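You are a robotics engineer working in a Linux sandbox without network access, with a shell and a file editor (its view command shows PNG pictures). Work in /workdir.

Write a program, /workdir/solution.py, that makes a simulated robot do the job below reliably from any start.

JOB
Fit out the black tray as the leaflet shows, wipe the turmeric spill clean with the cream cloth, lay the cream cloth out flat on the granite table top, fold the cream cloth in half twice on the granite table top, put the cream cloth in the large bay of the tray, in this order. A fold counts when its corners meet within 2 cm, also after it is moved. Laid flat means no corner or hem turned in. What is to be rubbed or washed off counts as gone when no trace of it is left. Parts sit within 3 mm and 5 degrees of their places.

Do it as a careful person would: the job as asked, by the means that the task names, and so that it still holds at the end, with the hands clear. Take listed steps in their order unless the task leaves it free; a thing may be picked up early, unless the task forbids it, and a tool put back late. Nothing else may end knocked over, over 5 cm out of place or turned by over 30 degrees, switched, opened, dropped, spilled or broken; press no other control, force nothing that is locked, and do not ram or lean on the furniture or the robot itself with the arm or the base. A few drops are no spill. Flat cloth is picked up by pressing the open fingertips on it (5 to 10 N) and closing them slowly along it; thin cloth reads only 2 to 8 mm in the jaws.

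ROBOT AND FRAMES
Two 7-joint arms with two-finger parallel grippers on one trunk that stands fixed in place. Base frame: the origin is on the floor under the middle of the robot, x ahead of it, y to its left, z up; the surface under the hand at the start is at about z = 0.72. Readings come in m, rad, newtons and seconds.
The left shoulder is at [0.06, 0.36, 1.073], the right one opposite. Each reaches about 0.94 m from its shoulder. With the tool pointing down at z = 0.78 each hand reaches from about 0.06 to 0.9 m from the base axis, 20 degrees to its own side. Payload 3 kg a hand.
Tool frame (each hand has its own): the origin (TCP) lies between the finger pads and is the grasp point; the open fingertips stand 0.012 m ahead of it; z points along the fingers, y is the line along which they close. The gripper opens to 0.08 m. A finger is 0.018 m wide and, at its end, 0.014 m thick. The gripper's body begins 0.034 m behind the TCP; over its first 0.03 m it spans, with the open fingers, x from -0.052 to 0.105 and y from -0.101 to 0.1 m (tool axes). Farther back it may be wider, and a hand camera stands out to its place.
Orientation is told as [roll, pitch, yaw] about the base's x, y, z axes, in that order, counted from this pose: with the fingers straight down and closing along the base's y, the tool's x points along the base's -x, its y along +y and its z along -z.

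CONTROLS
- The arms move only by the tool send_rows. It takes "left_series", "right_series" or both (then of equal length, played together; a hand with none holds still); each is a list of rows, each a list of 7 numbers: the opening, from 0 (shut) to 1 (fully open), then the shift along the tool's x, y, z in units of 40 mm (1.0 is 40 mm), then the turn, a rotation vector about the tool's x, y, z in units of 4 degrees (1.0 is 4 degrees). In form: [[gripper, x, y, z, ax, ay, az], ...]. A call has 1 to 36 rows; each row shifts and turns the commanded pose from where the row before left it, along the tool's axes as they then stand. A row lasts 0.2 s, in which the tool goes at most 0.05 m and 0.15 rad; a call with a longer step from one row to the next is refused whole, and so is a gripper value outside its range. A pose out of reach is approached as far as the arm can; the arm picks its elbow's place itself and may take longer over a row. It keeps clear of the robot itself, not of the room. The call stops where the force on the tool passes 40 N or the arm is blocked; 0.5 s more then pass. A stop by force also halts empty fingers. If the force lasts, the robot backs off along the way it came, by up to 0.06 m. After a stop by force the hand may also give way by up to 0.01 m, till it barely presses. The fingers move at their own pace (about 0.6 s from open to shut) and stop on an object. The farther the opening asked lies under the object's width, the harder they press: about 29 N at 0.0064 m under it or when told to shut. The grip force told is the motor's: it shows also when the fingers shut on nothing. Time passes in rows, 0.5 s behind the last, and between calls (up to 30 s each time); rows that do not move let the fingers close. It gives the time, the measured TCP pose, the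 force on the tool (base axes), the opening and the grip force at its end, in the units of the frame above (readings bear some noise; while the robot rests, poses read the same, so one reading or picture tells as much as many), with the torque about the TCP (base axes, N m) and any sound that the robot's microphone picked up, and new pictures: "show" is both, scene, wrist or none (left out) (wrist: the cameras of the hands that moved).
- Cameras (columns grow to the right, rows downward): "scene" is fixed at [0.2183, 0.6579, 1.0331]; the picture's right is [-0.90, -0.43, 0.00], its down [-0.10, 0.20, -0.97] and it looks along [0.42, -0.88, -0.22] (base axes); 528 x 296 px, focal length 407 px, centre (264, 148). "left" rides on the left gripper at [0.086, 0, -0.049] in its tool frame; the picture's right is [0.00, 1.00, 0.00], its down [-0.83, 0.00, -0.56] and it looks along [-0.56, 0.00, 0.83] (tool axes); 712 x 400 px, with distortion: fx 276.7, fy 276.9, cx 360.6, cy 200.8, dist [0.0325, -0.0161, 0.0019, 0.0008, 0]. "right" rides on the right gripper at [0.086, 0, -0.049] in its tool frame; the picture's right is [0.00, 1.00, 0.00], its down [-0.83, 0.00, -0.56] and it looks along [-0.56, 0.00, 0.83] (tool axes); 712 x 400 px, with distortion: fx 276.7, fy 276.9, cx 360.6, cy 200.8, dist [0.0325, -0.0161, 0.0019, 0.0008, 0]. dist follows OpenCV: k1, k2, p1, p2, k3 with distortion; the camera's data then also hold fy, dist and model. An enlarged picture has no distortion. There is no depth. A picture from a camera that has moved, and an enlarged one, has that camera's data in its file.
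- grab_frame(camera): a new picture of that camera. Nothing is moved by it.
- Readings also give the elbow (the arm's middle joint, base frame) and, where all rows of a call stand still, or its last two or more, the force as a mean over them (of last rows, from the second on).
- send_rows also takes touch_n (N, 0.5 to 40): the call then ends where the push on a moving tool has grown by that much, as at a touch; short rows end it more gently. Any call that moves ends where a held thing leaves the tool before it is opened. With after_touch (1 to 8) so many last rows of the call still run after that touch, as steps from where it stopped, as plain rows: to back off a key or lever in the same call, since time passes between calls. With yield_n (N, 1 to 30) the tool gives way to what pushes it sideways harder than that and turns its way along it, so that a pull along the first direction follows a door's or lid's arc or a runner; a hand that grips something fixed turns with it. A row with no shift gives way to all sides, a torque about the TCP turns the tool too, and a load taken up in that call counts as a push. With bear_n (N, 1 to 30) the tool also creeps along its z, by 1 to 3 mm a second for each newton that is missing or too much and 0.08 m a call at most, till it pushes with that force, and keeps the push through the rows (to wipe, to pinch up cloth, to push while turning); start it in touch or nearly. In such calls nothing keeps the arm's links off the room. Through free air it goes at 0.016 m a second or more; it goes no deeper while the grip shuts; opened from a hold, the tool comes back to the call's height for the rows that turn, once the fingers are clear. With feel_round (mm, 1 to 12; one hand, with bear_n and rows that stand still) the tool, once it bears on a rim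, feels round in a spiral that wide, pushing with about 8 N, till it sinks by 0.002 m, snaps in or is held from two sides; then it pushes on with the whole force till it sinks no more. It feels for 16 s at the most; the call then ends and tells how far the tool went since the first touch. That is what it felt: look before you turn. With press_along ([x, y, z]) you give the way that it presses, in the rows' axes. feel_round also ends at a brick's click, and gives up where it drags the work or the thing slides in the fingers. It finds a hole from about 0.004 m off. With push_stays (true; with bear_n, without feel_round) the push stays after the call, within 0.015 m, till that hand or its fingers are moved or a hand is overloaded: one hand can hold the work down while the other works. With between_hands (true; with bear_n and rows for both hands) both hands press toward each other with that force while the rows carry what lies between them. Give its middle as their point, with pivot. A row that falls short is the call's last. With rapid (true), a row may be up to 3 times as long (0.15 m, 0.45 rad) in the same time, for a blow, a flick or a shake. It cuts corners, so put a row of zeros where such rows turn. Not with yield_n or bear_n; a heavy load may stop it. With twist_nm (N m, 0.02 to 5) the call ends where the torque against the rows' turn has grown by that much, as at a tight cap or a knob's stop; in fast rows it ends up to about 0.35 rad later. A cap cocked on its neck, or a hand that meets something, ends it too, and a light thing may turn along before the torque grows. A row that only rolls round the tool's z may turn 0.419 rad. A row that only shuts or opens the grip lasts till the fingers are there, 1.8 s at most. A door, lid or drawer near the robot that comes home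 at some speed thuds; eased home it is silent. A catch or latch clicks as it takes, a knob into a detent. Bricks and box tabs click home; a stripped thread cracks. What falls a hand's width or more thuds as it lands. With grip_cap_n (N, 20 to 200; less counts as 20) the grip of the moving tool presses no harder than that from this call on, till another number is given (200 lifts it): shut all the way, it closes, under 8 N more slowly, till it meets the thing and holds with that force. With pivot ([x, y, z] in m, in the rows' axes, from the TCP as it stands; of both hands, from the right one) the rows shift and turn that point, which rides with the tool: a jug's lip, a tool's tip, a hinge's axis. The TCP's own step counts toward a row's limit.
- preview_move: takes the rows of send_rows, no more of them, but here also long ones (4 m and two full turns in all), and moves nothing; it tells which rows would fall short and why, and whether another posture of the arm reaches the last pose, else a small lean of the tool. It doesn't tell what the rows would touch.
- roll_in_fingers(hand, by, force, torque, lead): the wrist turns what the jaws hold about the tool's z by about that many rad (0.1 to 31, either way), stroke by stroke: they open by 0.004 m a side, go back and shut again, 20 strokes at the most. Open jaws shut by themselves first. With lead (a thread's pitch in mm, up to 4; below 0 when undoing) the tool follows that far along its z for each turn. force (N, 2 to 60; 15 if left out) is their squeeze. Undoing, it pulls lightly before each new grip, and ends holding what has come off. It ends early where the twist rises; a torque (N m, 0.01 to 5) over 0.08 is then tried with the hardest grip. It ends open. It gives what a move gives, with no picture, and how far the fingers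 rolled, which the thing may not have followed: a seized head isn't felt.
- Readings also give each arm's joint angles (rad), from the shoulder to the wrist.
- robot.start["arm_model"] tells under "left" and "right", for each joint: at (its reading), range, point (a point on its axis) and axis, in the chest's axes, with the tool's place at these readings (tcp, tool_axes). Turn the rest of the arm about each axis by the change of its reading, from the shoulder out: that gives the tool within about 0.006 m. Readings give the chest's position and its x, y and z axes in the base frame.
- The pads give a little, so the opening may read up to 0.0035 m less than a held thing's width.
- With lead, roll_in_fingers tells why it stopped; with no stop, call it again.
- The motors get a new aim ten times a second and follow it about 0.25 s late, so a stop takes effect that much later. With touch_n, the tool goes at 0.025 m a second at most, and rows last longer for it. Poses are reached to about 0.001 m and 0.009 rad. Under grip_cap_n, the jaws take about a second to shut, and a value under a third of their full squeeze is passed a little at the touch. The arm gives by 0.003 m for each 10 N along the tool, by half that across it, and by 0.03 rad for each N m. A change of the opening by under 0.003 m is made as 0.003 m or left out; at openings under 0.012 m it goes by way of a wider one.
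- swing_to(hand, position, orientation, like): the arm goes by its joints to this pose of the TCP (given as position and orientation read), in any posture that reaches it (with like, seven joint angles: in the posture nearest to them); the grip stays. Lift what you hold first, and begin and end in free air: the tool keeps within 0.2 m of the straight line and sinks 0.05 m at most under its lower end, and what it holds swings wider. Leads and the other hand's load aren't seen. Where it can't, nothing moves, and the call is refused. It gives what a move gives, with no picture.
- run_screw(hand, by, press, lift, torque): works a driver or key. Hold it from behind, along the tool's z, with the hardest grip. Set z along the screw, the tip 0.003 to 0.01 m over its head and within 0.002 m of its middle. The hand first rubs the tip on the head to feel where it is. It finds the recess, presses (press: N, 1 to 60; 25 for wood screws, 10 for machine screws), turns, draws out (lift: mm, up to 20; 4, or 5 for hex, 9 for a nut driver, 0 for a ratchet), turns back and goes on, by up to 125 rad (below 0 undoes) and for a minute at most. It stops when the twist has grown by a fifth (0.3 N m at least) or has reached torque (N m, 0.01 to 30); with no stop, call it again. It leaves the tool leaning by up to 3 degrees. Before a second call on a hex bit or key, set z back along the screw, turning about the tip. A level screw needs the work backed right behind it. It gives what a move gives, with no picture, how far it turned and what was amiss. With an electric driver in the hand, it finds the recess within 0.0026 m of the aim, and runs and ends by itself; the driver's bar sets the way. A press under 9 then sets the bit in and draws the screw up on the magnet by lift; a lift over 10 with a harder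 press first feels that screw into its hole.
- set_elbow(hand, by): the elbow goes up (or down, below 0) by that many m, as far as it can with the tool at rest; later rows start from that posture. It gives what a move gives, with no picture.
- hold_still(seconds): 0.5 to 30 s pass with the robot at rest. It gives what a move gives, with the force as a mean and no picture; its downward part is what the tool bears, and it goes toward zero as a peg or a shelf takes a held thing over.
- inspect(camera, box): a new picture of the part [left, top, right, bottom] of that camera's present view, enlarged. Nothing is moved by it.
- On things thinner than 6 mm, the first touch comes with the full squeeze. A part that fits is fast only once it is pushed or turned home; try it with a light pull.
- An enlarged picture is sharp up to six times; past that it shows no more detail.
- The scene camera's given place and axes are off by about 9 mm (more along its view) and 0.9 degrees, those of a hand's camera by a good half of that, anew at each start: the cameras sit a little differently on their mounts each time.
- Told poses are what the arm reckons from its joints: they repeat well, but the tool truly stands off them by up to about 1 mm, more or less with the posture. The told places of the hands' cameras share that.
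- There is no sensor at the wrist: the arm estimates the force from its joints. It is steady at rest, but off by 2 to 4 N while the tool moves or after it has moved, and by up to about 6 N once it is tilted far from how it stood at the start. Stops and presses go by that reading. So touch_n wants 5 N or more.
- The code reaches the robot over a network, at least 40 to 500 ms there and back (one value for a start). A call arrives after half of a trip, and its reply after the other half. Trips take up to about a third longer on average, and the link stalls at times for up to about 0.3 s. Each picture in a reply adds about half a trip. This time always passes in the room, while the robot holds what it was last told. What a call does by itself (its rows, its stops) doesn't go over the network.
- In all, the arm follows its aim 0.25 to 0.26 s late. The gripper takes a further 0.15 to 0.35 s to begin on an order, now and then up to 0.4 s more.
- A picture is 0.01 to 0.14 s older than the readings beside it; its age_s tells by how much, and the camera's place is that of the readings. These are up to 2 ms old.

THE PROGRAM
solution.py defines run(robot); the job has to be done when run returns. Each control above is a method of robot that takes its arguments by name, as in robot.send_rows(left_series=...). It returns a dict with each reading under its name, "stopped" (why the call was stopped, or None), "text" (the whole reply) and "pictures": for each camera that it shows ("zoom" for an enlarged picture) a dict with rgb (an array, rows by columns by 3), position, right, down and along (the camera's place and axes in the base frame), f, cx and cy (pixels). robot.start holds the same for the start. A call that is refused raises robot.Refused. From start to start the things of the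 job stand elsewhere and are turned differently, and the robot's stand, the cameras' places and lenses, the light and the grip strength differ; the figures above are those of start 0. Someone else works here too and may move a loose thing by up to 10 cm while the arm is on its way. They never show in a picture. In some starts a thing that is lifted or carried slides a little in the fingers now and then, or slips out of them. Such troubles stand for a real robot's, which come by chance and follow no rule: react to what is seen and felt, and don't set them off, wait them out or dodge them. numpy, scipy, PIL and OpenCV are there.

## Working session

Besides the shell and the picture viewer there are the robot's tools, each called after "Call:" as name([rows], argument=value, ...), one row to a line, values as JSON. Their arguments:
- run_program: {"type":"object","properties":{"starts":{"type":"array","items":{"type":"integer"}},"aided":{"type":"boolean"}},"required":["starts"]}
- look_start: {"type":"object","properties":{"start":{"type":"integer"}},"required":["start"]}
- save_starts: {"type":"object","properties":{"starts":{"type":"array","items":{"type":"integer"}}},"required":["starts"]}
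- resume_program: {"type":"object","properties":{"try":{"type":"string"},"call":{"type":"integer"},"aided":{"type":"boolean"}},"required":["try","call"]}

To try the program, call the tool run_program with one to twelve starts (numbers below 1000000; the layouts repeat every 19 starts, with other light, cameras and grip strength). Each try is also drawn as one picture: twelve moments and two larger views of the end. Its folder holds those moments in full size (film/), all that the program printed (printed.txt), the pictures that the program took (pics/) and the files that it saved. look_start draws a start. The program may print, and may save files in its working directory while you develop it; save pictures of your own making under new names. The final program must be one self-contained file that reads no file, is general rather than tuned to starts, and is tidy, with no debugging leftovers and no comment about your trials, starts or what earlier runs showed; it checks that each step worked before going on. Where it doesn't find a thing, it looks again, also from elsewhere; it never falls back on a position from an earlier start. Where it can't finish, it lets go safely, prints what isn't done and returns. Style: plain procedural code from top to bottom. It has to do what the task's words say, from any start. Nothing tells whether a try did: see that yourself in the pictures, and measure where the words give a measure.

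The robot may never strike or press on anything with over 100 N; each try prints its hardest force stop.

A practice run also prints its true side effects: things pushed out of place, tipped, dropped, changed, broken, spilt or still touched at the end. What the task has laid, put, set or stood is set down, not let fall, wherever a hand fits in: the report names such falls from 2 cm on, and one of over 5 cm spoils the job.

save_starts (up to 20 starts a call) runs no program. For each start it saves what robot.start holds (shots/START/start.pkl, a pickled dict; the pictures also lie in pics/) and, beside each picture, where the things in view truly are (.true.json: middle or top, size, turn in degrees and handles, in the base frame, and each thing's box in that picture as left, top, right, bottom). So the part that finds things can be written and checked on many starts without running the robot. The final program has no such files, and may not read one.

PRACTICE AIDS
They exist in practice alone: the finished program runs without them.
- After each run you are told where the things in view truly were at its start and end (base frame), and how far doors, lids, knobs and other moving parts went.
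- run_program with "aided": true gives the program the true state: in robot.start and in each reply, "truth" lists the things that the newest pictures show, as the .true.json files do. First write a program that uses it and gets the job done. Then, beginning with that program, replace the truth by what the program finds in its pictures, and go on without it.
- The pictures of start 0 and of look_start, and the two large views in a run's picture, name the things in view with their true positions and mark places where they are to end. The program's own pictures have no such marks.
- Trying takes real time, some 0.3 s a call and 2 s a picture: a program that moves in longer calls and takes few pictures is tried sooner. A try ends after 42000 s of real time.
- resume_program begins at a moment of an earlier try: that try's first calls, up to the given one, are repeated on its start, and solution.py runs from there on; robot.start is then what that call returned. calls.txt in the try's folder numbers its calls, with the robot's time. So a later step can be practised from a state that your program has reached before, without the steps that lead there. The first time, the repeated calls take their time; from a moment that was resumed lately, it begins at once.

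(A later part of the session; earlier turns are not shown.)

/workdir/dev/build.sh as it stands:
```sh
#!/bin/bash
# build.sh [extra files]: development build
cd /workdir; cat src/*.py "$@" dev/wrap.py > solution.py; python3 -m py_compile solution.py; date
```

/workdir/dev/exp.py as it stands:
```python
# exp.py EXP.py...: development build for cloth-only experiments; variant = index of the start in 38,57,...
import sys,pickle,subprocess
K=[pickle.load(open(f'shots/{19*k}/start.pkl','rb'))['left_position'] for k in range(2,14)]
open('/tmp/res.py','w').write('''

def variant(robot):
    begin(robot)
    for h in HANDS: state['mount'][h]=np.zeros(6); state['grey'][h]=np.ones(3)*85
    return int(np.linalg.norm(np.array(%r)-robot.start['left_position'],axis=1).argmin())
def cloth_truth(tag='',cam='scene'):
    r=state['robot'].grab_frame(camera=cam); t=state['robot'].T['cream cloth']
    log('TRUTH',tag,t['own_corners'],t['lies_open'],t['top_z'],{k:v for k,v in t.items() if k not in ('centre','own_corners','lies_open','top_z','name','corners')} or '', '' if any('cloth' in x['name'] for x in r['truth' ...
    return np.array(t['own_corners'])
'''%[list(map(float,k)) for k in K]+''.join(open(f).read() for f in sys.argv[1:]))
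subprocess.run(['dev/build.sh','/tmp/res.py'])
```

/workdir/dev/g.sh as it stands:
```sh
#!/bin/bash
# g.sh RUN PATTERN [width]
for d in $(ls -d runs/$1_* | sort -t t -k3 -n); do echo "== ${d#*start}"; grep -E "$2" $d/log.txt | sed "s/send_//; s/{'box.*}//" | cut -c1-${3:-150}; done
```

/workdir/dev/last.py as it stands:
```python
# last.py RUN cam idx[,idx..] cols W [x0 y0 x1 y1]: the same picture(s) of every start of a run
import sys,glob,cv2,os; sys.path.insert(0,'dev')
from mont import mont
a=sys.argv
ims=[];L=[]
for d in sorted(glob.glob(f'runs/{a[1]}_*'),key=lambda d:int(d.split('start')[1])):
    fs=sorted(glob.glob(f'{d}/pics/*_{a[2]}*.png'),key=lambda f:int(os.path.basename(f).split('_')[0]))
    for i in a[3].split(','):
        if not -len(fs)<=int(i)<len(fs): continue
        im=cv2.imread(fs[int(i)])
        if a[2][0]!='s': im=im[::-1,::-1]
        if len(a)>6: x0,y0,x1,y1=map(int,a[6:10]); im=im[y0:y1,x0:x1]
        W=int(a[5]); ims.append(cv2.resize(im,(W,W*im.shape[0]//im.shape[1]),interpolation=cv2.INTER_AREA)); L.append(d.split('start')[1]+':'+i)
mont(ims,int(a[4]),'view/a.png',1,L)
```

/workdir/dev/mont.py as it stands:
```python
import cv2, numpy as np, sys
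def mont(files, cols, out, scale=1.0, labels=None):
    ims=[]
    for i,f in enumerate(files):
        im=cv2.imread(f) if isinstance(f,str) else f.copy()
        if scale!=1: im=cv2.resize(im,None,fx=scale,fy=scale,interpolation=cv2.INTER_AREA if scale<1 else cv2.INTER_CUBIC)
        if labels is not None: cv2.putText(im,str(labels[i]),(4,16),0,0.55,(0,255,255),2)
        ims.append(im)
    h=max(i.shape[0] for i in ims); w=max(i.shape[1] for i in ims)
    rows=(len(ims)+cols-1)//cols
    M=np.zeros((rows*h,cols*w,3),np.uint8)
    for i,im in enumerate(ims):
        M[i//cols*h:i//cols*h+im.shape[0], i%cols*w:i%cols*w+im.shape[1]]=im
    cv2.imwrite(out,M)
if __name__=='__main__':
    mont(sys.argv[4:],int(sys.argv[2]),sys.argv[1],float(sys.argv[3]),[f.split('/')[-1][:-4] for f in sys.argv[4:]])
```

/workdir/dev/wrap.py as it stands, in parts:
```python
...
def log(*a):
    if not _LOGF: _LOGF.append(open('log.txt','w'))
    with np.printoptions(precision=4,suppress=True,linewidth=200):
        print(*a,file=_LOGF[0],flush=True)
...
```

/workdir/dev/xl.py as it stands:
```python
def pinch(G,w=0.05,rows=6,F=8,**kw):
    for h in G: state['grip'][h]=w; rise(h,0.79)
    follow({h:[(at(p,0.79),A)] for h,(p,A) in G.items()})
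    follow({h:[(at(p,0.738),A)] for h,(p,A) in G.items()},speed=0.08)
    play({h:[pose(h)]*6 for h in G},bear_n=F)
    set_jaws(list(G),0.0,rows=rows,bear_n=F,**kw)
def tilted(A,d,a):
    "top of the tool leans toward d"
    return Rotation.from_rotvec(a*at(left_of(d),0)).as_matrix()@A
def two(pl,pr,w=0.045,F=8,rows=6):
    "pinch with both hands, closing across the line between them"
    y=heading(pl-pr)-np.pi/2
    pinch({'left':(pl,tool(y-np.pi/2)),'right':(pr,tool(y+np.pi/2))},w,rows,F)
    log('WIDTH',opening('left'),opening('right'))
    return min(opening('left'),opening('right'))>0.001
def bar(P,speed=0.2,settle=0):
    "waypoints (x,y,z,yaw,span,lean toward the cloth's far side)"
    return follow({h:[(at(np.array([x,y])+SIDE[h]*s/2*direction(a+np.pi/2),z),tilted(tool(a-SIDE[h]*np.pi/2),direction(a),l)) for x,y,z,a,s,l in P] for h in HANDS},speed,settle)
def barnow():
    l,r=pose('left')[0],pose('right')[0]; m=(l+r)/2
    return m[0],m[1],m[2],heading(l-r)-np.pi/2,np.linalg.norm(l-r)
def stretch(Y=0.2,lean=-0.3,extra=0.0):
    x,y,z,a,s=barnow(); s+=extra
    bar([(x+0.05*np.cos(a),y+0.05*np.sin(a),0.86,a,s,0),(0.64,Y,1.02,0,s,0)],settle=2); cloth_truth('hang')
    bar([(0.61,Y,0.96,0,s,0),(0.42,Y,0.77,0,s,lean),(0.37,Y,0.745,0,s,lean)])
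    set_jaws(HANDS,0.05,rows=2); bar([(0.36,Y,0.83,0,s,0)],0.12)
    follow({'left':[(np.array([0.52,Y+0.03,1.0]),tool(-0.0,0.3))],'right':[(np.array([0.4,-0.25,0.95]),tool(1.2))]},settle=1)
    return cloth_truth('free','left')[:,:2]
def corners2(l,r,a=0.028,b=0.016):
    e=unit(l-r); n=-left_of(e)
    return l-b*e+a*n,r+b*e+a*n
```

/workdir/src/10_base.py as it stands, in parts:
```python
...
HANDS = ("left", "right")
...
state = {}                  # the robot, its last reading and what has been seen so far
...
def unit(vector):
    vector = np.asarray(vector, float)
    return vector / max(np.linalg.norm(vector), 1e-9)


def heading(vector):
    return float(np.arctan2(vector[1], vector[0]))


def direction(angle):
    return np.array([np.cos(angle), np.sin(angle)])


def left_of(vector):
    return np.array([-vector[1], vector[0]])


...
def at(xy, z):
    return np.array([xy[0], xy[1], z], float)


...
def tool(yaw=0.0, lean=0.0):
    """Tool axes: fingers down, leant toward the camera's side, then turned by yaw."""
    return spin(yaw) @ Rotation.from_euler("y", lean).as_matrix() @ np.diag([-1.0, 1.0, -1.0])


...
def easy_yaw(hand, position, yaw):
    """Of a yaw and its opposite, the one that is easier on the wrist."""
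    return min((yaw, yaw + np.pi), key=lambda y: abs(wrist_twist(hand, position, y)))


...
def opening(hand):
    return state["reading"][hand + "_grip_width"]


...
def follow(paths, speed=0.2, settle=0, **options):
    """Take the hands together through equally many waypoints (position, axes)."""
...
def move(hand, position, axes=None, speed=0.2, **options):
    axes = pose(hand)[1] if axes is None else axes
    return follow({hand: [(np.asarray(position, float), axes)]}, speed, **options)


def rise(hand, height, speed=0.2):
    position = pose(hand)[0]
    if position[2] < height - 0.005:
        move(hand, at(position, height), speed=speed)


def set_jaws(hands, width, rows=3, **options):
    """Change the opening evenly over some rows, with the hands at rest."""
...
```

Call:
run_program(starts=[38,57,76,95,114,133,152,171,190,209,228,247], aided=true)

```text
start 38: the program ran to its end; ended at 13 s after 8 calls; force stops 0; side effects: none; picture: runs/013_start38/film.png
truly, at the start (base frame, m): yellow rack middle [0.742, -0.272, 0.734], turned -100.0 degrees; white soap tub middle [0.706, -0.069, 0.742], turned -57.0 degrees; green scourer middle [0.601, -0.287, 0.73], turned 88.0 degrees; cream cloth middle [0.582, 0.195, 0.725], its own corners [[0.594, 0.227, 0.725], [0.382, 0.143, 0.724], [0.515, 0.233, 0.722], [0.785, 0.244, 0.721]], 57% lying open; turmeric spill middle [0.59, -0.15, 0.72], turned -90.0 degrees; granite table top top [0.65, -0.15, 0.72], turned -90.0 degrees; large bay of the tray top [0.603, -0.485, 0.724], turned -90.0 degrees; black tray middle [0.645, -0.485, 0.733], turned -90.0 degrees
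truly, at the end (base frame, m): yellow rack middle [0.742, -0.272, 0.734], turned -100.0 degrees; white soap tub middle [0.706, -0.069, 0.742], turned -57.0 degrees; green scourer middle [0.601, -0.287, 0.73], turned 88.0 degrees; cream cloth middle [0.578, 0.205, 0.723], its own corners [[0.521, 0.381, 0.721], [0.38, 0.149, 0.724], [0.514, 0.238, 0.722], [0.785, 0.243, 0.721]], 67% lying open; turmeric spill middle [0.59, -0.15, 0.72], turned -90.0 degrees; granite table top top [0.65, -0.15, 0.72], turned -90.0 degrees; large bay of the tray top [0.603, -0.485, 0.724], turned -90.0 degrees; black tray middle [0.645, -0.485, 0.733], turned -90.0 degrees

start 57: the program ran to its end; ended at 12 s after 8 calls; force stops 0; side effects: none; picture: runs/013_start57/film.png
truly, at the start (base frame, m): yellow rack middle [0.742, -0.272, 0.734], turned -100.0 degrees; white soap tub middle [0.706, -0.069, 0.742], turned -57.0 degrees; green scourer middle [0.601, -0.287, 0.73], turned 88.0 degrees; cream cloth middle [0.582, 0.195, 0.725], its own corners [[0.594, 0.227, 0.725], [0.382, 0.143, 0.724], [0.515, 0.233, 0.722], [0.785, 0.244, 0.721]], 57% lying open; turmeric spill middle [0.59, -0.15, 0.72], turned -90.0 degrees; granite table top top [0.65, -0.15, 0.72], turned -90.0 degrees; large bay of the tray top [0.602, -0.485, 0.724], turned -90.0 degrees; black tray middle [0.645, -0.485, 0.733], turned -90.0 degrees
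truly, at the end (base frame, m): yellow rack middle [0.742, -0.272, 0.734], turned -100.0 degrees; white soap tub middle [0.706, -0.069, 0.742], turned -57.0 degrees; green scourer middle [0.601, -0.287, 0.73], turned 88.0 degrees; cream cloth middle [0.552, 0.24, 0.723], its own corners [[0.51, 0.423, 0.721], [0.35, 0.208, 0.724], [0.491, 0.278, 0.722], [0.761, 0.256, 0.721]], 67% lying open; turmeric spill middle [0.59, -0.15, 0.72], turned -90.0 degrees; granite table top top [0.65, -0.15, 0.72], turned -90.0 degrees; large bay of the tray top [0.602, -0.485, 0.724], turned -90.0 degrees; black tray middle [0.645, -0.485, 0.733], turned -90.0 degrees

start 76: the program ran to its end; ended at 13 s after 8 calls; force stops 0; side effects: none; picture: runs/013_start76/film.png
truly, at the start (base frame, m): yellow rack middle [0.742, -0.272, 0.734], turned -100.0 degrees; white soap tub middle [0.706, -0.069, 0.742], turned -57.0 degrees; green scourer middle [0.601, -0.287, 0.73], turned 88.0 degrees; cream cloth middle [0.582, 0.195, 0.725], its own corners [[0.594, 0.227, 0.725], [0.382, 0.143, 0.724], [0.515, 0.233, 0.722], [0.785, 0.244, 0.721]], 57% lying open; turmeric spill middle [0.59, -0.15, 0.72], turned -90.0 degrees; granite table top top [0.65, -0.15, 0.72], turned -90.0 degrees; large bay of the tray top [0.603, -0.485, 0.724], turned -90.0 degrees; black tray middle [0.645, -0.485, 0.733], turned -90.0 degrees
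truly, at the end (base frame, m): yellow rack middle [0.742, -0.272, 0.734], turned -100.0 degrees; white soap tub middle [0.706, -0.069, 0.742], turned -57.0 degrees; green scourer middle [0.601, -0.287, 0.73], turned 88.0 degrees; cream cloth middle [0.537, 0.286, 0.723], its own corners [[0.502, 0.47, 0.721], [0.335, 0.257, 0.724], [0.477, 0.325, 0.722], [0.746, 0.298, 0.721]], 67% lying open; turmeric spill middle [0.59, -0.15, 0.72], turned -90.0 degrees; granite table top top [0.65, -0.15, 0.72], turned -90.0 degrees; large bay of the tray top [0.603, -0.485, 0.724], turned -90.0 degrees; black tray middle [0.645, -0.485, 0.733], turned -90.0 degrees

start 95: the program ran to its end; ended at 11 s after 8 calls; force stops 0; side effects: none; picture: runs/013_start95/film.png
truly, at the start (base frame, m): yellow rack middle [0.742, -0.272, 0.734], turned -100.0 degrees; white soap tub middle [0.706, -0.069, 0.742], turned -57.0 degrees; green scourer middle [0.601, -0.287, 0.73], turned 88.0 degrees; cream cloth middle [0.582, 0.195, 0.725], its own corners [[0.594, 0.227, 0.725], [0.382, 0.143, 0.724], [0.515, 0.233, 0.722], [0.785, 0.244, 0.721]], 57% lying open; turmeric spill middle [0.59, -0.15, 0.72], turned -90.0 degrees; granite table top top [0.65, -0.15, 0.72], turned -90.0 degrees; large bay of the tray top [0.602, -0.485, 0.724], turned -90.0 degrees; black tray middle [0.645, -0.485, 0.733], turned -90.0 degrees
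truly, at the end (base frame, m): yellow rack middle [0.742, -0.272, 0.734], turned -100.0 degrees; white soap tub middle [0.706, -0.069, 0.742], turned -57.0 degrees; green scourer middle [0.601, -0.287, 0.73], turned 88.0 degrees; cream cloth middle [0.578, 0.206, 0.723], its own corners [[0.527, 0.381, 0.721], [0.379, 0.155, 0.724], [0.514, 0.239, 0.722], [0.784, 0.242, 0.721]], 67% lying open; turmeric spill middle [0.59, -0.15, 0.72], turned -90.0 degrees; granite table top top [0.65, -0.15, 0.72], turned -90.0 degrees; large bay of the tray top [0.602, -0.485, 0.724], turned -90.0 degrees; black tray middle [0.645, -0.485, 0.733], turned -90.0 degrees

start 114: the program ran to its end; ended at 27 s after 15 calls; force stops 0; side effects: none; picture: runs/013_start114/film.png
truly, at the start (base frame, m): yellow rack middle [0.742, -0.272, 0.734], turned -100.0 degrees; white soap tub middle [0.706, -0.069, 0.742], turned -57.0 degrees; green scourer middle [0.601, -0.287, 0.73], turned 88.0 degrees; cream cloth middle [0.582, 0.195, 0.725], its own corners [[0.594, 0.227, 0.725], [0.382, 0.143, 0.724], [0.515, 0.233, 0.722], [0.785, 0.244, 0.721]], 57% lying open; turmeric spill middle [0.59, -0.15, 0.72], turned -90.0 degrees; granite table top top [0.65, -0.15, 0.72], turned -90.0 degrees; large bay of the tray top [0.603, -0.485, 0.724], turned -90.0 degrees; black tray middle [0.645, -0.485, 0.733], turned -90.0 degrees; leaflet middle [0.934, -0.135, 0.853], turned -96.0 degrees
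truly, at the end (base frame, m): yellow rack middle [0.742, -0.272, 0.734], turned -100.0 degrees; white soap tub middle [0.706, -0.069, 0.742], turned -57.0 degrees; cream cloth middle [0.559, 0.248, 0.724], its own corners [[0.546, 0.363, 0.723], [0.384, 0.143, 0.734], [0.484, 0.275, 0.722], [0.747, 0.34, 0.721]], 57% lying open; turmeric spill middle [0.59, -0.15, 0.72], turned -90.0 degrees; granite table top top [0.65, -0.15, 0.72], turned -90.0 degrees

start 133: the program ran to its end; ended at 29 s after 15 calls; force stops 0; side effects: none; picture: runs/013_start133/film.png
truly, at the start (base frame, m): yellow rack middle [0.742, -0.272, 0.734], turned -100.0 degrees; white soap tub middle [0.706, -0.069, 0.742], turned -57.0 degrees; green scourer middle [0.601, -0.287, 0.73], turned 88.0 degrees; cream cloth middle [0.582, 0.195, 0.725], its own corners [[0.594, 0.227, 0.725], [0.382, 0.143, 0.724], [0.515, 0.233, 0.722], [0.785, 0.244, 0.721]], 57% lying open; turmeric spill middle [0.59, -0.15, 0.72], turned -90.0 degrees; granite table top top [0.65, -0.15, 0.72], turned -90.0 degrees; large bay of the tray top [0.602, -0.485, 0.724], turned -90.0 degrees; black tray middle [0.645, -0.485, 0.733], turned -90.0 degrees; leaflet middle [0.934, -0.135, 0.853], turned -96.0 degrees
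truly, at the end (base frame, m): yellow rack middle [0.742, -0.272, 0.734], turned -100.0 degrees; white soap tub middle [0.706, -0.069, 0.742], turned -57.0 degrees; green scourer middle [0.601, -0.287, 0.73], turned 88.0 degrees; cream cloth middle [0.555, 0.252, 0.724], its own corners [[0.545, 0.362, 0.723], [0.385, 0.141, 0.735], [0.48, 0.274, 0.722], [0.739, 0.352, 0.721]], 56% lying open; large bay of the tray top [0.602, -0.485, 0.724], turned -90.0 degrees

start 152: the program ran to its end; ended at 30 s after 15 calls; force stops 0; side effects: none; picture: runs/013_start152/film.png
truly, at the start (base frame, m): yellow rack middle [0.742, -0.272, 0.734], turned -100.0 degrees; white soap tub middle [0.706, -0.069, 0.742], turned -57.0 degrees; green scourer middle [0.601, -0.287, 0.73], turned 88.0 degrees; cream cloth middle [0.582, 0.195, 0.725], its own corners [[0.594, 0.227, 0.725], [0.382, 0.143, 0.724], [0.515, 0.233, 0.722], [0.785, 0.244, 0.721]], 57% lying open; turmeric spill middle [0.59, -0.15, 0.72], turned -90.0 degrees; granite table top top [0.65, -0.15, 0.72], turned -90.0 degrees; large bay of the tray top [0.603, -0.485, 0.724], turned -90.0 degrees; black tray middle [0.645, -0.485, 0.733], turned -90.0 degrees
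truly, at the end (base frame, m): yellow rack middle [0.742, -0.272, 0.734], turned -100.0 degrees; white soap tub middle [0.706, -0.069, 0.742], turned -57.0 degrees; green scourer middle [0.601, -0.287, 0.73], turned 88.0 degrees; cream cloth middle [0.573, 0.221, 0.723], its own corners [[0.483, 0.393, 0.721], [0.383, 0.143, 0.723], [0.506, 0.245, 0.722], [0.772, 0.288, 0.721]], 69% lying open; turmeric spill middle [0.59, -0.15, 0.72], turned -90.0 degrees; granite table top top [0.65, -0.15, 0.72], turned -90.0 degrees; large bay of the tray top [0.603, -0.485, 0.724], turned -90.0 degrees

start 171: the program ran to its end; ended at 17 s after 11 calls; force stops 0; side effects: none; picture: runs/013_start171/film.png
truly, at the start (base frame, m): yellow rack middle [0.742, -0.272, 0.734], turned -100.0 degrees; white soap tub middle [0.706, -0.069, 0.742], turned -57.0 degrees; green scourer middle [0.601, -0.287, 0.73], turned 88.0 degrees; cream cloth middle [0.582, 0.195, 0.725], its own corners [[0.594, 0.227, 0.725], [0.382, 0.143, 0.724], [0.515, 0.233, 0.722], [0.785, 0.244, 0.721]], 57% lying open; turmeric spill middle [0.59, -0.15, 0.72], turned -90.0 degrees; granite table top top [0.65, -0.15, 0.72], turned -90.0 degrees; large bay of the tray top [0.602, -0.485, 0.724], turned -90.0 degrees; black tray middle [0.645, -0.485, 0.733], turned -90.0 degrees
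truly, at the end (base frame, m): yellow rack middle [0.742, -0.272, 0.734], turned -100.0 degrees; white soap tub middle [0.706, -0.069, 0.742], turned -57.0 degrees; green scourer middle [0.601, -0.287, 0.73], turned 88.0 degrees; cream cloth middle [0.531, 0.261, 0.724], its own corners [[0.557, 0.377, 0.723], [0.331, 0.245, 0.724], [0.47, 0.304, 0.724], [0.739, 0.27, 0.721]], 60% lying open; turmeric spill middle [0.59, -0.15, 0.72], turned -90.0 degrees; granite table top top [0.65, -0.15, 0.72], turned -90.0 degrees; large bay of the tray top [0.602, -0.485, 0.724], turned -90.0 degrees; black tray middle [0.645, -0.485, 0.733], turned -90.0 degrees

start 190: the program ran to its end; ended at 21 s after 11 calls; force stops 0; side effects: none; picture: runs/013_start190/film.png
truly, at the start (base frame, m): yellow rack middle [0.742, -0.272, 0.734], turned -100.0 degrees; white soap tub middle [0.706, -0.069, 0.742], turned -57.0 degrees; green scourer middle [0.601, -0.287, 0.73], turned 88.0 degrees; cream cloth middle [0.582, 0.195, 0.725], its own corners [[0.594, 0.227, 0.725], [0.382, 0.143, 0.724], [0.515, 0.233, 0.722], [0.785, 0.244, 0.721]], 57% lying open; turmeric spill middle [0.59, -0.15, 0.72], turned -90.0 degrees; granite table top top [0.65, -0.15, 0.72], turned -90.0 degrees; large bay of the tray top [0.603, -0.485, 0.724], turned -90.0 degrees; black tray middle [0.645, -0.485, 0.733], turned -90.0 degrees
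truly, at the end (base frame, m): yellow rack middle [0.742, -0.272, 0.734], turned -100.0 degrees; white soap tub middle [0.706, -0.069, 0.742], turned -57.0 degrees; green scourer middle [0.601, -0.287, 0.73], turned 88.0 degrees; cream cloth middle [0.582, 0.197, 0.724], its own corners [[0.599, 0.239, 0.723], [0.383, 0.144, 0.724], [0.515, 0.234, 0.722], [0.785, 0.244, 0.721]], 58% lying open; turmeric spill middle [0.59, -0.15, 0.72], turned -90.0 degrees; granite table top top [0.65, -0.15, 0.72], turned -90.0 degrees; large bay of the tray top [0.603, -0.485, 0.724], turned -90.0 degrees; black tray middle [0.645, -0.485, 0.733], turned -90.0 degrees

start 209: the program ran to its end; ended at 17 s after 11 calls; force stops 0; side effects: none; picture: runs/013_start209/film.png
truly, at the start (base frame, m): yellow rack middle [0.742, -0.272, 0.734], turned -100.0 degrees; white soap tub middle [0.706, -0.069, 0.742], turned -57.0 degrees; green scourer middle [0.601, -0.287, 0.73], turned 88.0 degrees; cream cloth middle [0.582, 0.195, 0.725], its own corners [[0.594, 0.227, 0.725], [0.382, 0.143, 0.724], [0.515, 0.233, 0.722], [0.785, 0.244, 0.721]], 57% lying open; turmeric spill middle [0.59, -0.15, 0.72], turned -90.0 degrees; granite table top top [0.65, -0.15, 0.72], turned -90.0 degrees; large bay of the tray top [0.603, -0.485, 0.724], turned -90.0 degrees; black tray middle [0.645, -0.485, 0.733], turned -90.0 degrees
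truly, at the end (base frame, m): yellow rack middle [0.742, -0.272, 0.734], turned -100.0 degrees; white soap tub middle [0.706, -0.069, 0.742], turned -57.0 degrees; green scourer middle [0.601, -0.287, 0.73], turned 88.0 degrees; cream cloth middle [0.526, 0.259, 0.723], its own corners [[0.511, 0.439, 0.721], [0.323, 0.259, 0.724], [0.471, 0.306, 0.722], [0.735, 0.245, 0.721]], 66% lying open; turmeric spill middle [0.59, -0.15, 0.72], turned -90.0 degrees; granite table top top [0.65, -0.15, 0.72], turned -90.0 degrees; large bay of the tray top [0.603, -0.485, 0.724], turned -90.0 degrees; black tray middle [0.645, -0.485, 0.733], turned -90.0 degrees

start 228: the program ran to its end; ended at 31 s after 14 calls; force stops 0; side effects: none; picture: runs/013_start228/film.png
truly, at the start (base frame, m): yellow rack middle [0.742, -0.272, 0.734], turned -100.0 degrees; white soap tub middle [0.706, -0.069, 0.742], turned -57.0 degrees; green scourer middle [0.601, -0.287, 0.73], turned 88.0 degrees; cream cloth middle [0.582, 0.195, 0.725], its own corners [[0.594, 0.227, 0.725], [0.382, 0.143, 0.724], [0.515, 0.233, 0.722], [0.785, 0.244, 0.721]], 57% lying open; turmeric spill middle [0.59, -0.15, 0.72], turned -90.0 degrees; granite table top top [0.65, -0.15, 0.72], turned -90.0 degrees; large bay of the tray top [0.603, -0.485, 0.724], turned -90.0 degrees; black tray middle [0.645, -0.485, 0.733], turned -90.0 degrees
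truly, at the end (base frame, m): yellow rack middle [0.742, -0.272, 0.734], turned -100.0 degrees; white soap tub middle [0.706, -0.069, 0.742], turned -57.0 degrees; cream cloth middle [0.492, 0.212, 0.725], its own corners [[0.586, 0.373, 0.721], [0.378, 0.327, 0.721], [0.46, 0.28, 0.722], [0.657, 0.086, 0.721]], 63% lying open; granite table top top [0.65, -0.15, 0.72], turned -90.0 degrees

start 247: the program ran to its end; ended at 34 s after 14 calls; force stops 0; side effects: none; picture: runs/013_start247/film.png
truly, at the start (base frame, m): yellow rack middle [0.742, -0.272, 0.734], turned -100.0 degrees; white soap tub middle [0.706, -0.069, 0.742], turned -57.0 degrees; green scourer middle [0.601, -0.287, 0.73], turned 88.0 degrees; cream cloth middle [0.582, 0.195, 0.725], its own corners [[0.594, 0.227, 0.725], [0.382, 0.143, 0.724], [0.515, 0.233, 0.722], [0.785, 0.244, 0.721]], 57% lying open; turmeric spill middle [0.59, -0.15, 0.72], turned -90.0 degrees; granite table top top [0.65, -0.15, 0.72], turned -90.0 degrees; large bay of the tray top [0.603, -0.485, 0.724], turned -90.0 degrees; black tray middle [0.645, -0.485, 0.733], turned -90.0 degrees
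truly, at the end (base frame, m): white soap tub middle [0.706, -0.069, 0.742], turned -57.0 degrees; cream cloth middle [0.485, 0.207, 0.724], its own corners [[0.593, 0.363, 0.721], [0.328, 0.336, 0.721], [0.465, 0.271, 0.722], [0.633, 0.062, 0.724]], 67% lying open
```

```bash
cd /workdir; dev/g.sh 013 "WIDTH|opened|stopped|Error"; python3 dev/last.py 013 l -2,-1 8 220 106 0 606 400
```

```text
== 38
TRUTH opened [[0.521, 0.381, 0.721], [0.38, 0.149, 0.724], [0.514, 0.238, 0.722], [0.785, 0.243, 0.721]] 0.67 0.745  
== 57
TRUTH opened [[0.51, 0.423, 0.721], [0.35, 0.208, 0.724], [0.491, 0.278, 0.722], [0.761, 0.256, 0.721]] 0.67 0.745  
== 76
TRUTH opened [[0.502, 0.47, 0.721], [0.335, 0.257, 0.724], [0.477, 0.325, 0.722], [0.746, 0.298, 0.721]] 0.67 0.745  
== 95
TRUTH opened [[0.527, 0.381, 0.721], [0.379, 0.155, 0.724], [0.514, 0.239, 0.722], [0.784, 0.242, 0.721]] 0.67 0.745  
== 114
TRUTH opened [[0.546, 0.363, 0.723], [0.384, 0.143, 0.734], [0.484, 0.275, 0.722], [0.747, 0.34, 0.721]] 0.57 0.743  
== 133
TRUTH opened [[0.545, 0.362, 0.723], [0.385, 0.141, 0.735], [0.48, 0.274, 0.722], [0.739, 0.352, 0.721]] 0.56 0.743  
== 152
TRUTH opened [[0.483, 0.393, 0.721], [0.383, 0.143, 0.723], [0.506, 0.245, 0.722], [0.772, 0.288, 0.721]] 0.69 0.744  
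== 171
WIDTH 0.0019
TRUTH opened [[0.557, 0.377, 0.723], [0.331, 0.245, 0.724], [0.47, 0.304, 0.724], [0.739, 0.27, 0.721]] 0.6 0.745  
== 190
WIDTH 0.0055
  #7 14.9   L [0.5424, 0.2829, 0.7784] [-0.005, -0.002, -0.002] F[-1.7, 0.3, -2.4] w0.0 stopped in row 4 (left hand): the held thing left the tool; th
TRUTH opened [[0.599, 0.239, 0.723], [0.383, 0.144, 0.724], [0.515, 0.234, 0.722], [0.785, 0.244, 0.721]] 0.58 0.747  
== 209
WIDTH 0.0115
TRUTH opened [[0.511, 0.439, 0.721], [0.323, 0.259, 0.724], [0.471, 0.306, 0.722], [0.735, 0.245, 0.721]] 0.66 0.746  
== 228
WIDTH 0.0026 0.0018
TRUTH opened [[0.586, 0.373, 0.721], [0.378, 0.327, 0.721], [0.46, 0.28, 0.722], [0.657, 0.086, 0.721]] 0.63 0.749  
== 247
WIDTH 0.0025 0.003
TRUTH opened [[0.593, 0.363, 0.721], [0.328, 0.336, 0.721], [0.465, 0.271, 0.722], [0.633, 0.062, 0.724]] 0.67 0.747  
```

View /workdir/view/a.png

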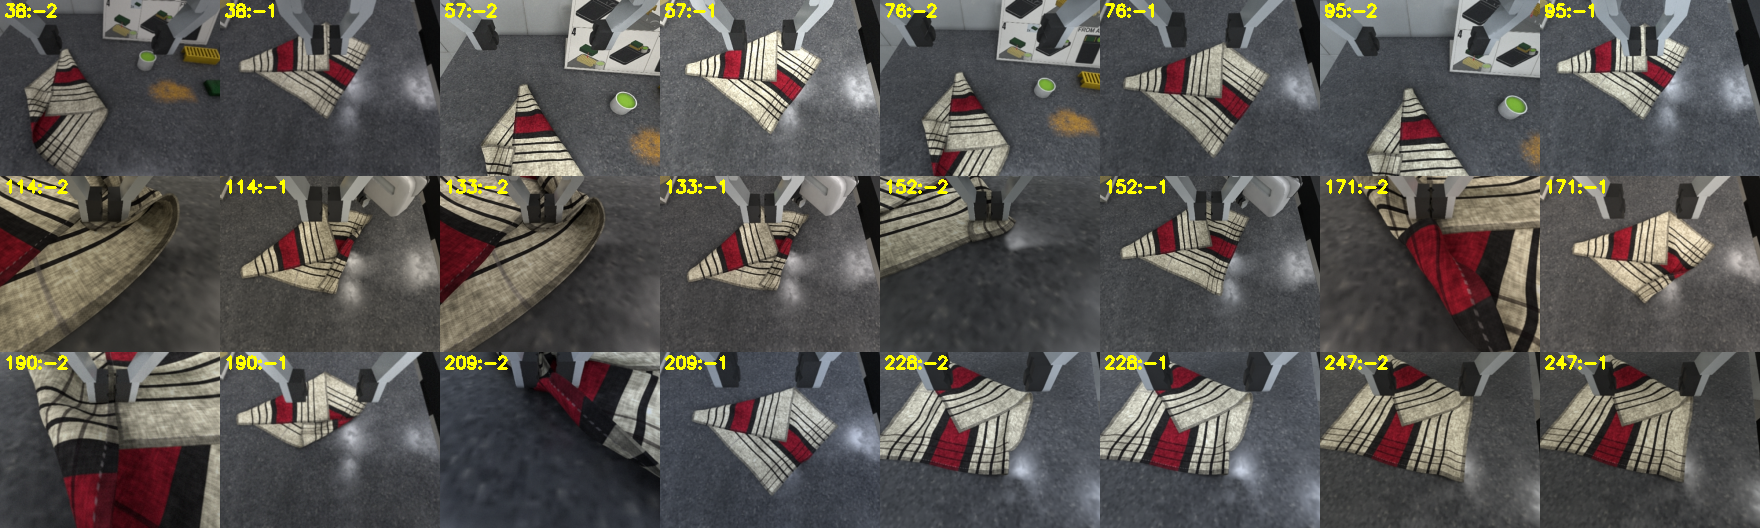

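```bash
cd /workdir && cat >> dev/xl.py <<'EOF'
def down(h,p,A,z,w=0.0):
    state['grip'][h]=w; rise(h,0.79); move(h,at(p,0.79),A); move(h,at(p,z),speed=0.08,settle=1)
def sweep(h,p,d,L,z=0.737):
    down(h,p,tool(easy_yaw(h,p,heading(d))),z,0.004); move(h,at(p+L*d,z),speed=0.12); rise(h,0.8)
def topshot(Y,tag):
    follow({'left':[(np.array([0.52,Y+0.03,1.0]),tool(-0.0,0.3))],'right':[(np.array([0.4,-0.2,0.9]),tool(1.2))]},settle=1)
    return cloth_truth(tag,'left')[:,:2]
def fold1(l,r,L,w=0.045,a=0.028,lean=0.3,H=0.1,zend=0.75,extra=0.0):
    if not two(*corners2(l,r,a),w=w): return False
    x,y,z,t,s=barnow(); d=direction(t); D=L-2*(a+w/2)+extra
    cloth_truth('pinched')
    P=[(x+d[0]*D*u,y+d[1]*D*u,zz,t,s,lean*u) for u,zz in ((0.15,z+0.6*H),(0.35,z+0.92*H),(0.55,z+H),(0.78,z+0.7*H),(1,zend))]
    bar(P,0.12); cloth_truth('laid','left')
    set_jaws(HANDS,0.05,rows=2); bar([(P[-1][0]+0.02*d[0],P[-1][1]+0.02*d[1],0.82,t,s,lean)],0.1)
    return True
def fold2(h,p,q,d,L,w=0.05,a=0.032,lean=0.3,H=0.08,zend=0.752,extra=0.0):
    m=(p+q)/2+a*d; A=tool(easy_yaw(h,m,heading(d)+np.pi/2))
    pinch({h:(m,A)},w,7,9); log('WIDTH',opening(h)); D=L-2*(a+w/2)+extra; z=0.735
    if opening(h)<0.001: rise(h,0.8); return
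    P=[(at(m+d*D*u,zz),tilted(A,d,lean*u)) for u,zz in ((0.15,z+0.6*H),(0.35,z+0.92*H),(0.55,z+H),(0.78,z+0.7*H),(1,zend))]
    follow({h:P},0.12); cloth_truth('laid',h)
    set_jaws([h],0.05,rows=2); move(h,at(m+d*(D+0.02),0.82),speed=0.1)
EOF
cat > dev/x7.py <<'EOF'
def run(robot):
    v=variant(robot); h='left'
    c=cloth_truth()[:,:2]
    m=(c[1]+c[3])/2; n=left_of(c[3]-m); d=unit(m+n-c[0])
    sweep(h,np.array([0.525,0.19]),d,0.16)
    if v<3:
        p,a=[((0.47,0.16),-0.9),((0.46,0.13),-0.5),((0.48,0.18),-1.05)][v]
        sweep(h,np.array(p),direction(a),0.22); topshot(0.15,'swept'); return
    c=cloth_truth('opened')[:,:2]
    if not two(*corners2(c[0],c[1])): return
    c=stretch(0.15,[0,-0.3,-0.3][v%3])
    robot.inspect(camera='left',box=[100,0,612,330])
    if abs(np.linalg.norm(c[0]-c[2])+np.linalg.norm(c[1]-c[3])-0.81)>0.04: return
    kw=[{},{'lean':0},{'w':0.03,'a':0.02},{'w':0.04,'a':0.01},{'w':0.04,'a':0.003},{'lean':0.5,'zend':0.76},{'w':0.06,'a':0.005},{'H':0.07},{'w':0.035,'a':0.022}][v-3]
    log('VARIANT',kw)
    if not fold1(c[0],c[1],0.30,**kw): return
    c=topshot(0.15,'fold1')
    e=unit(c[3]-c[2]); n=left_of(e)
    fold2(h,c[3],c[3]+0.14*n,-e,0.27,lean=[0.3,0,0.5][v%3]); topshot(0.1,'fold2')
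EOF
python3 dev/exp.py dev/xl.py dev/x7.py
```

```text
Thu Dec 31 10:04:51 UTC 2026
```

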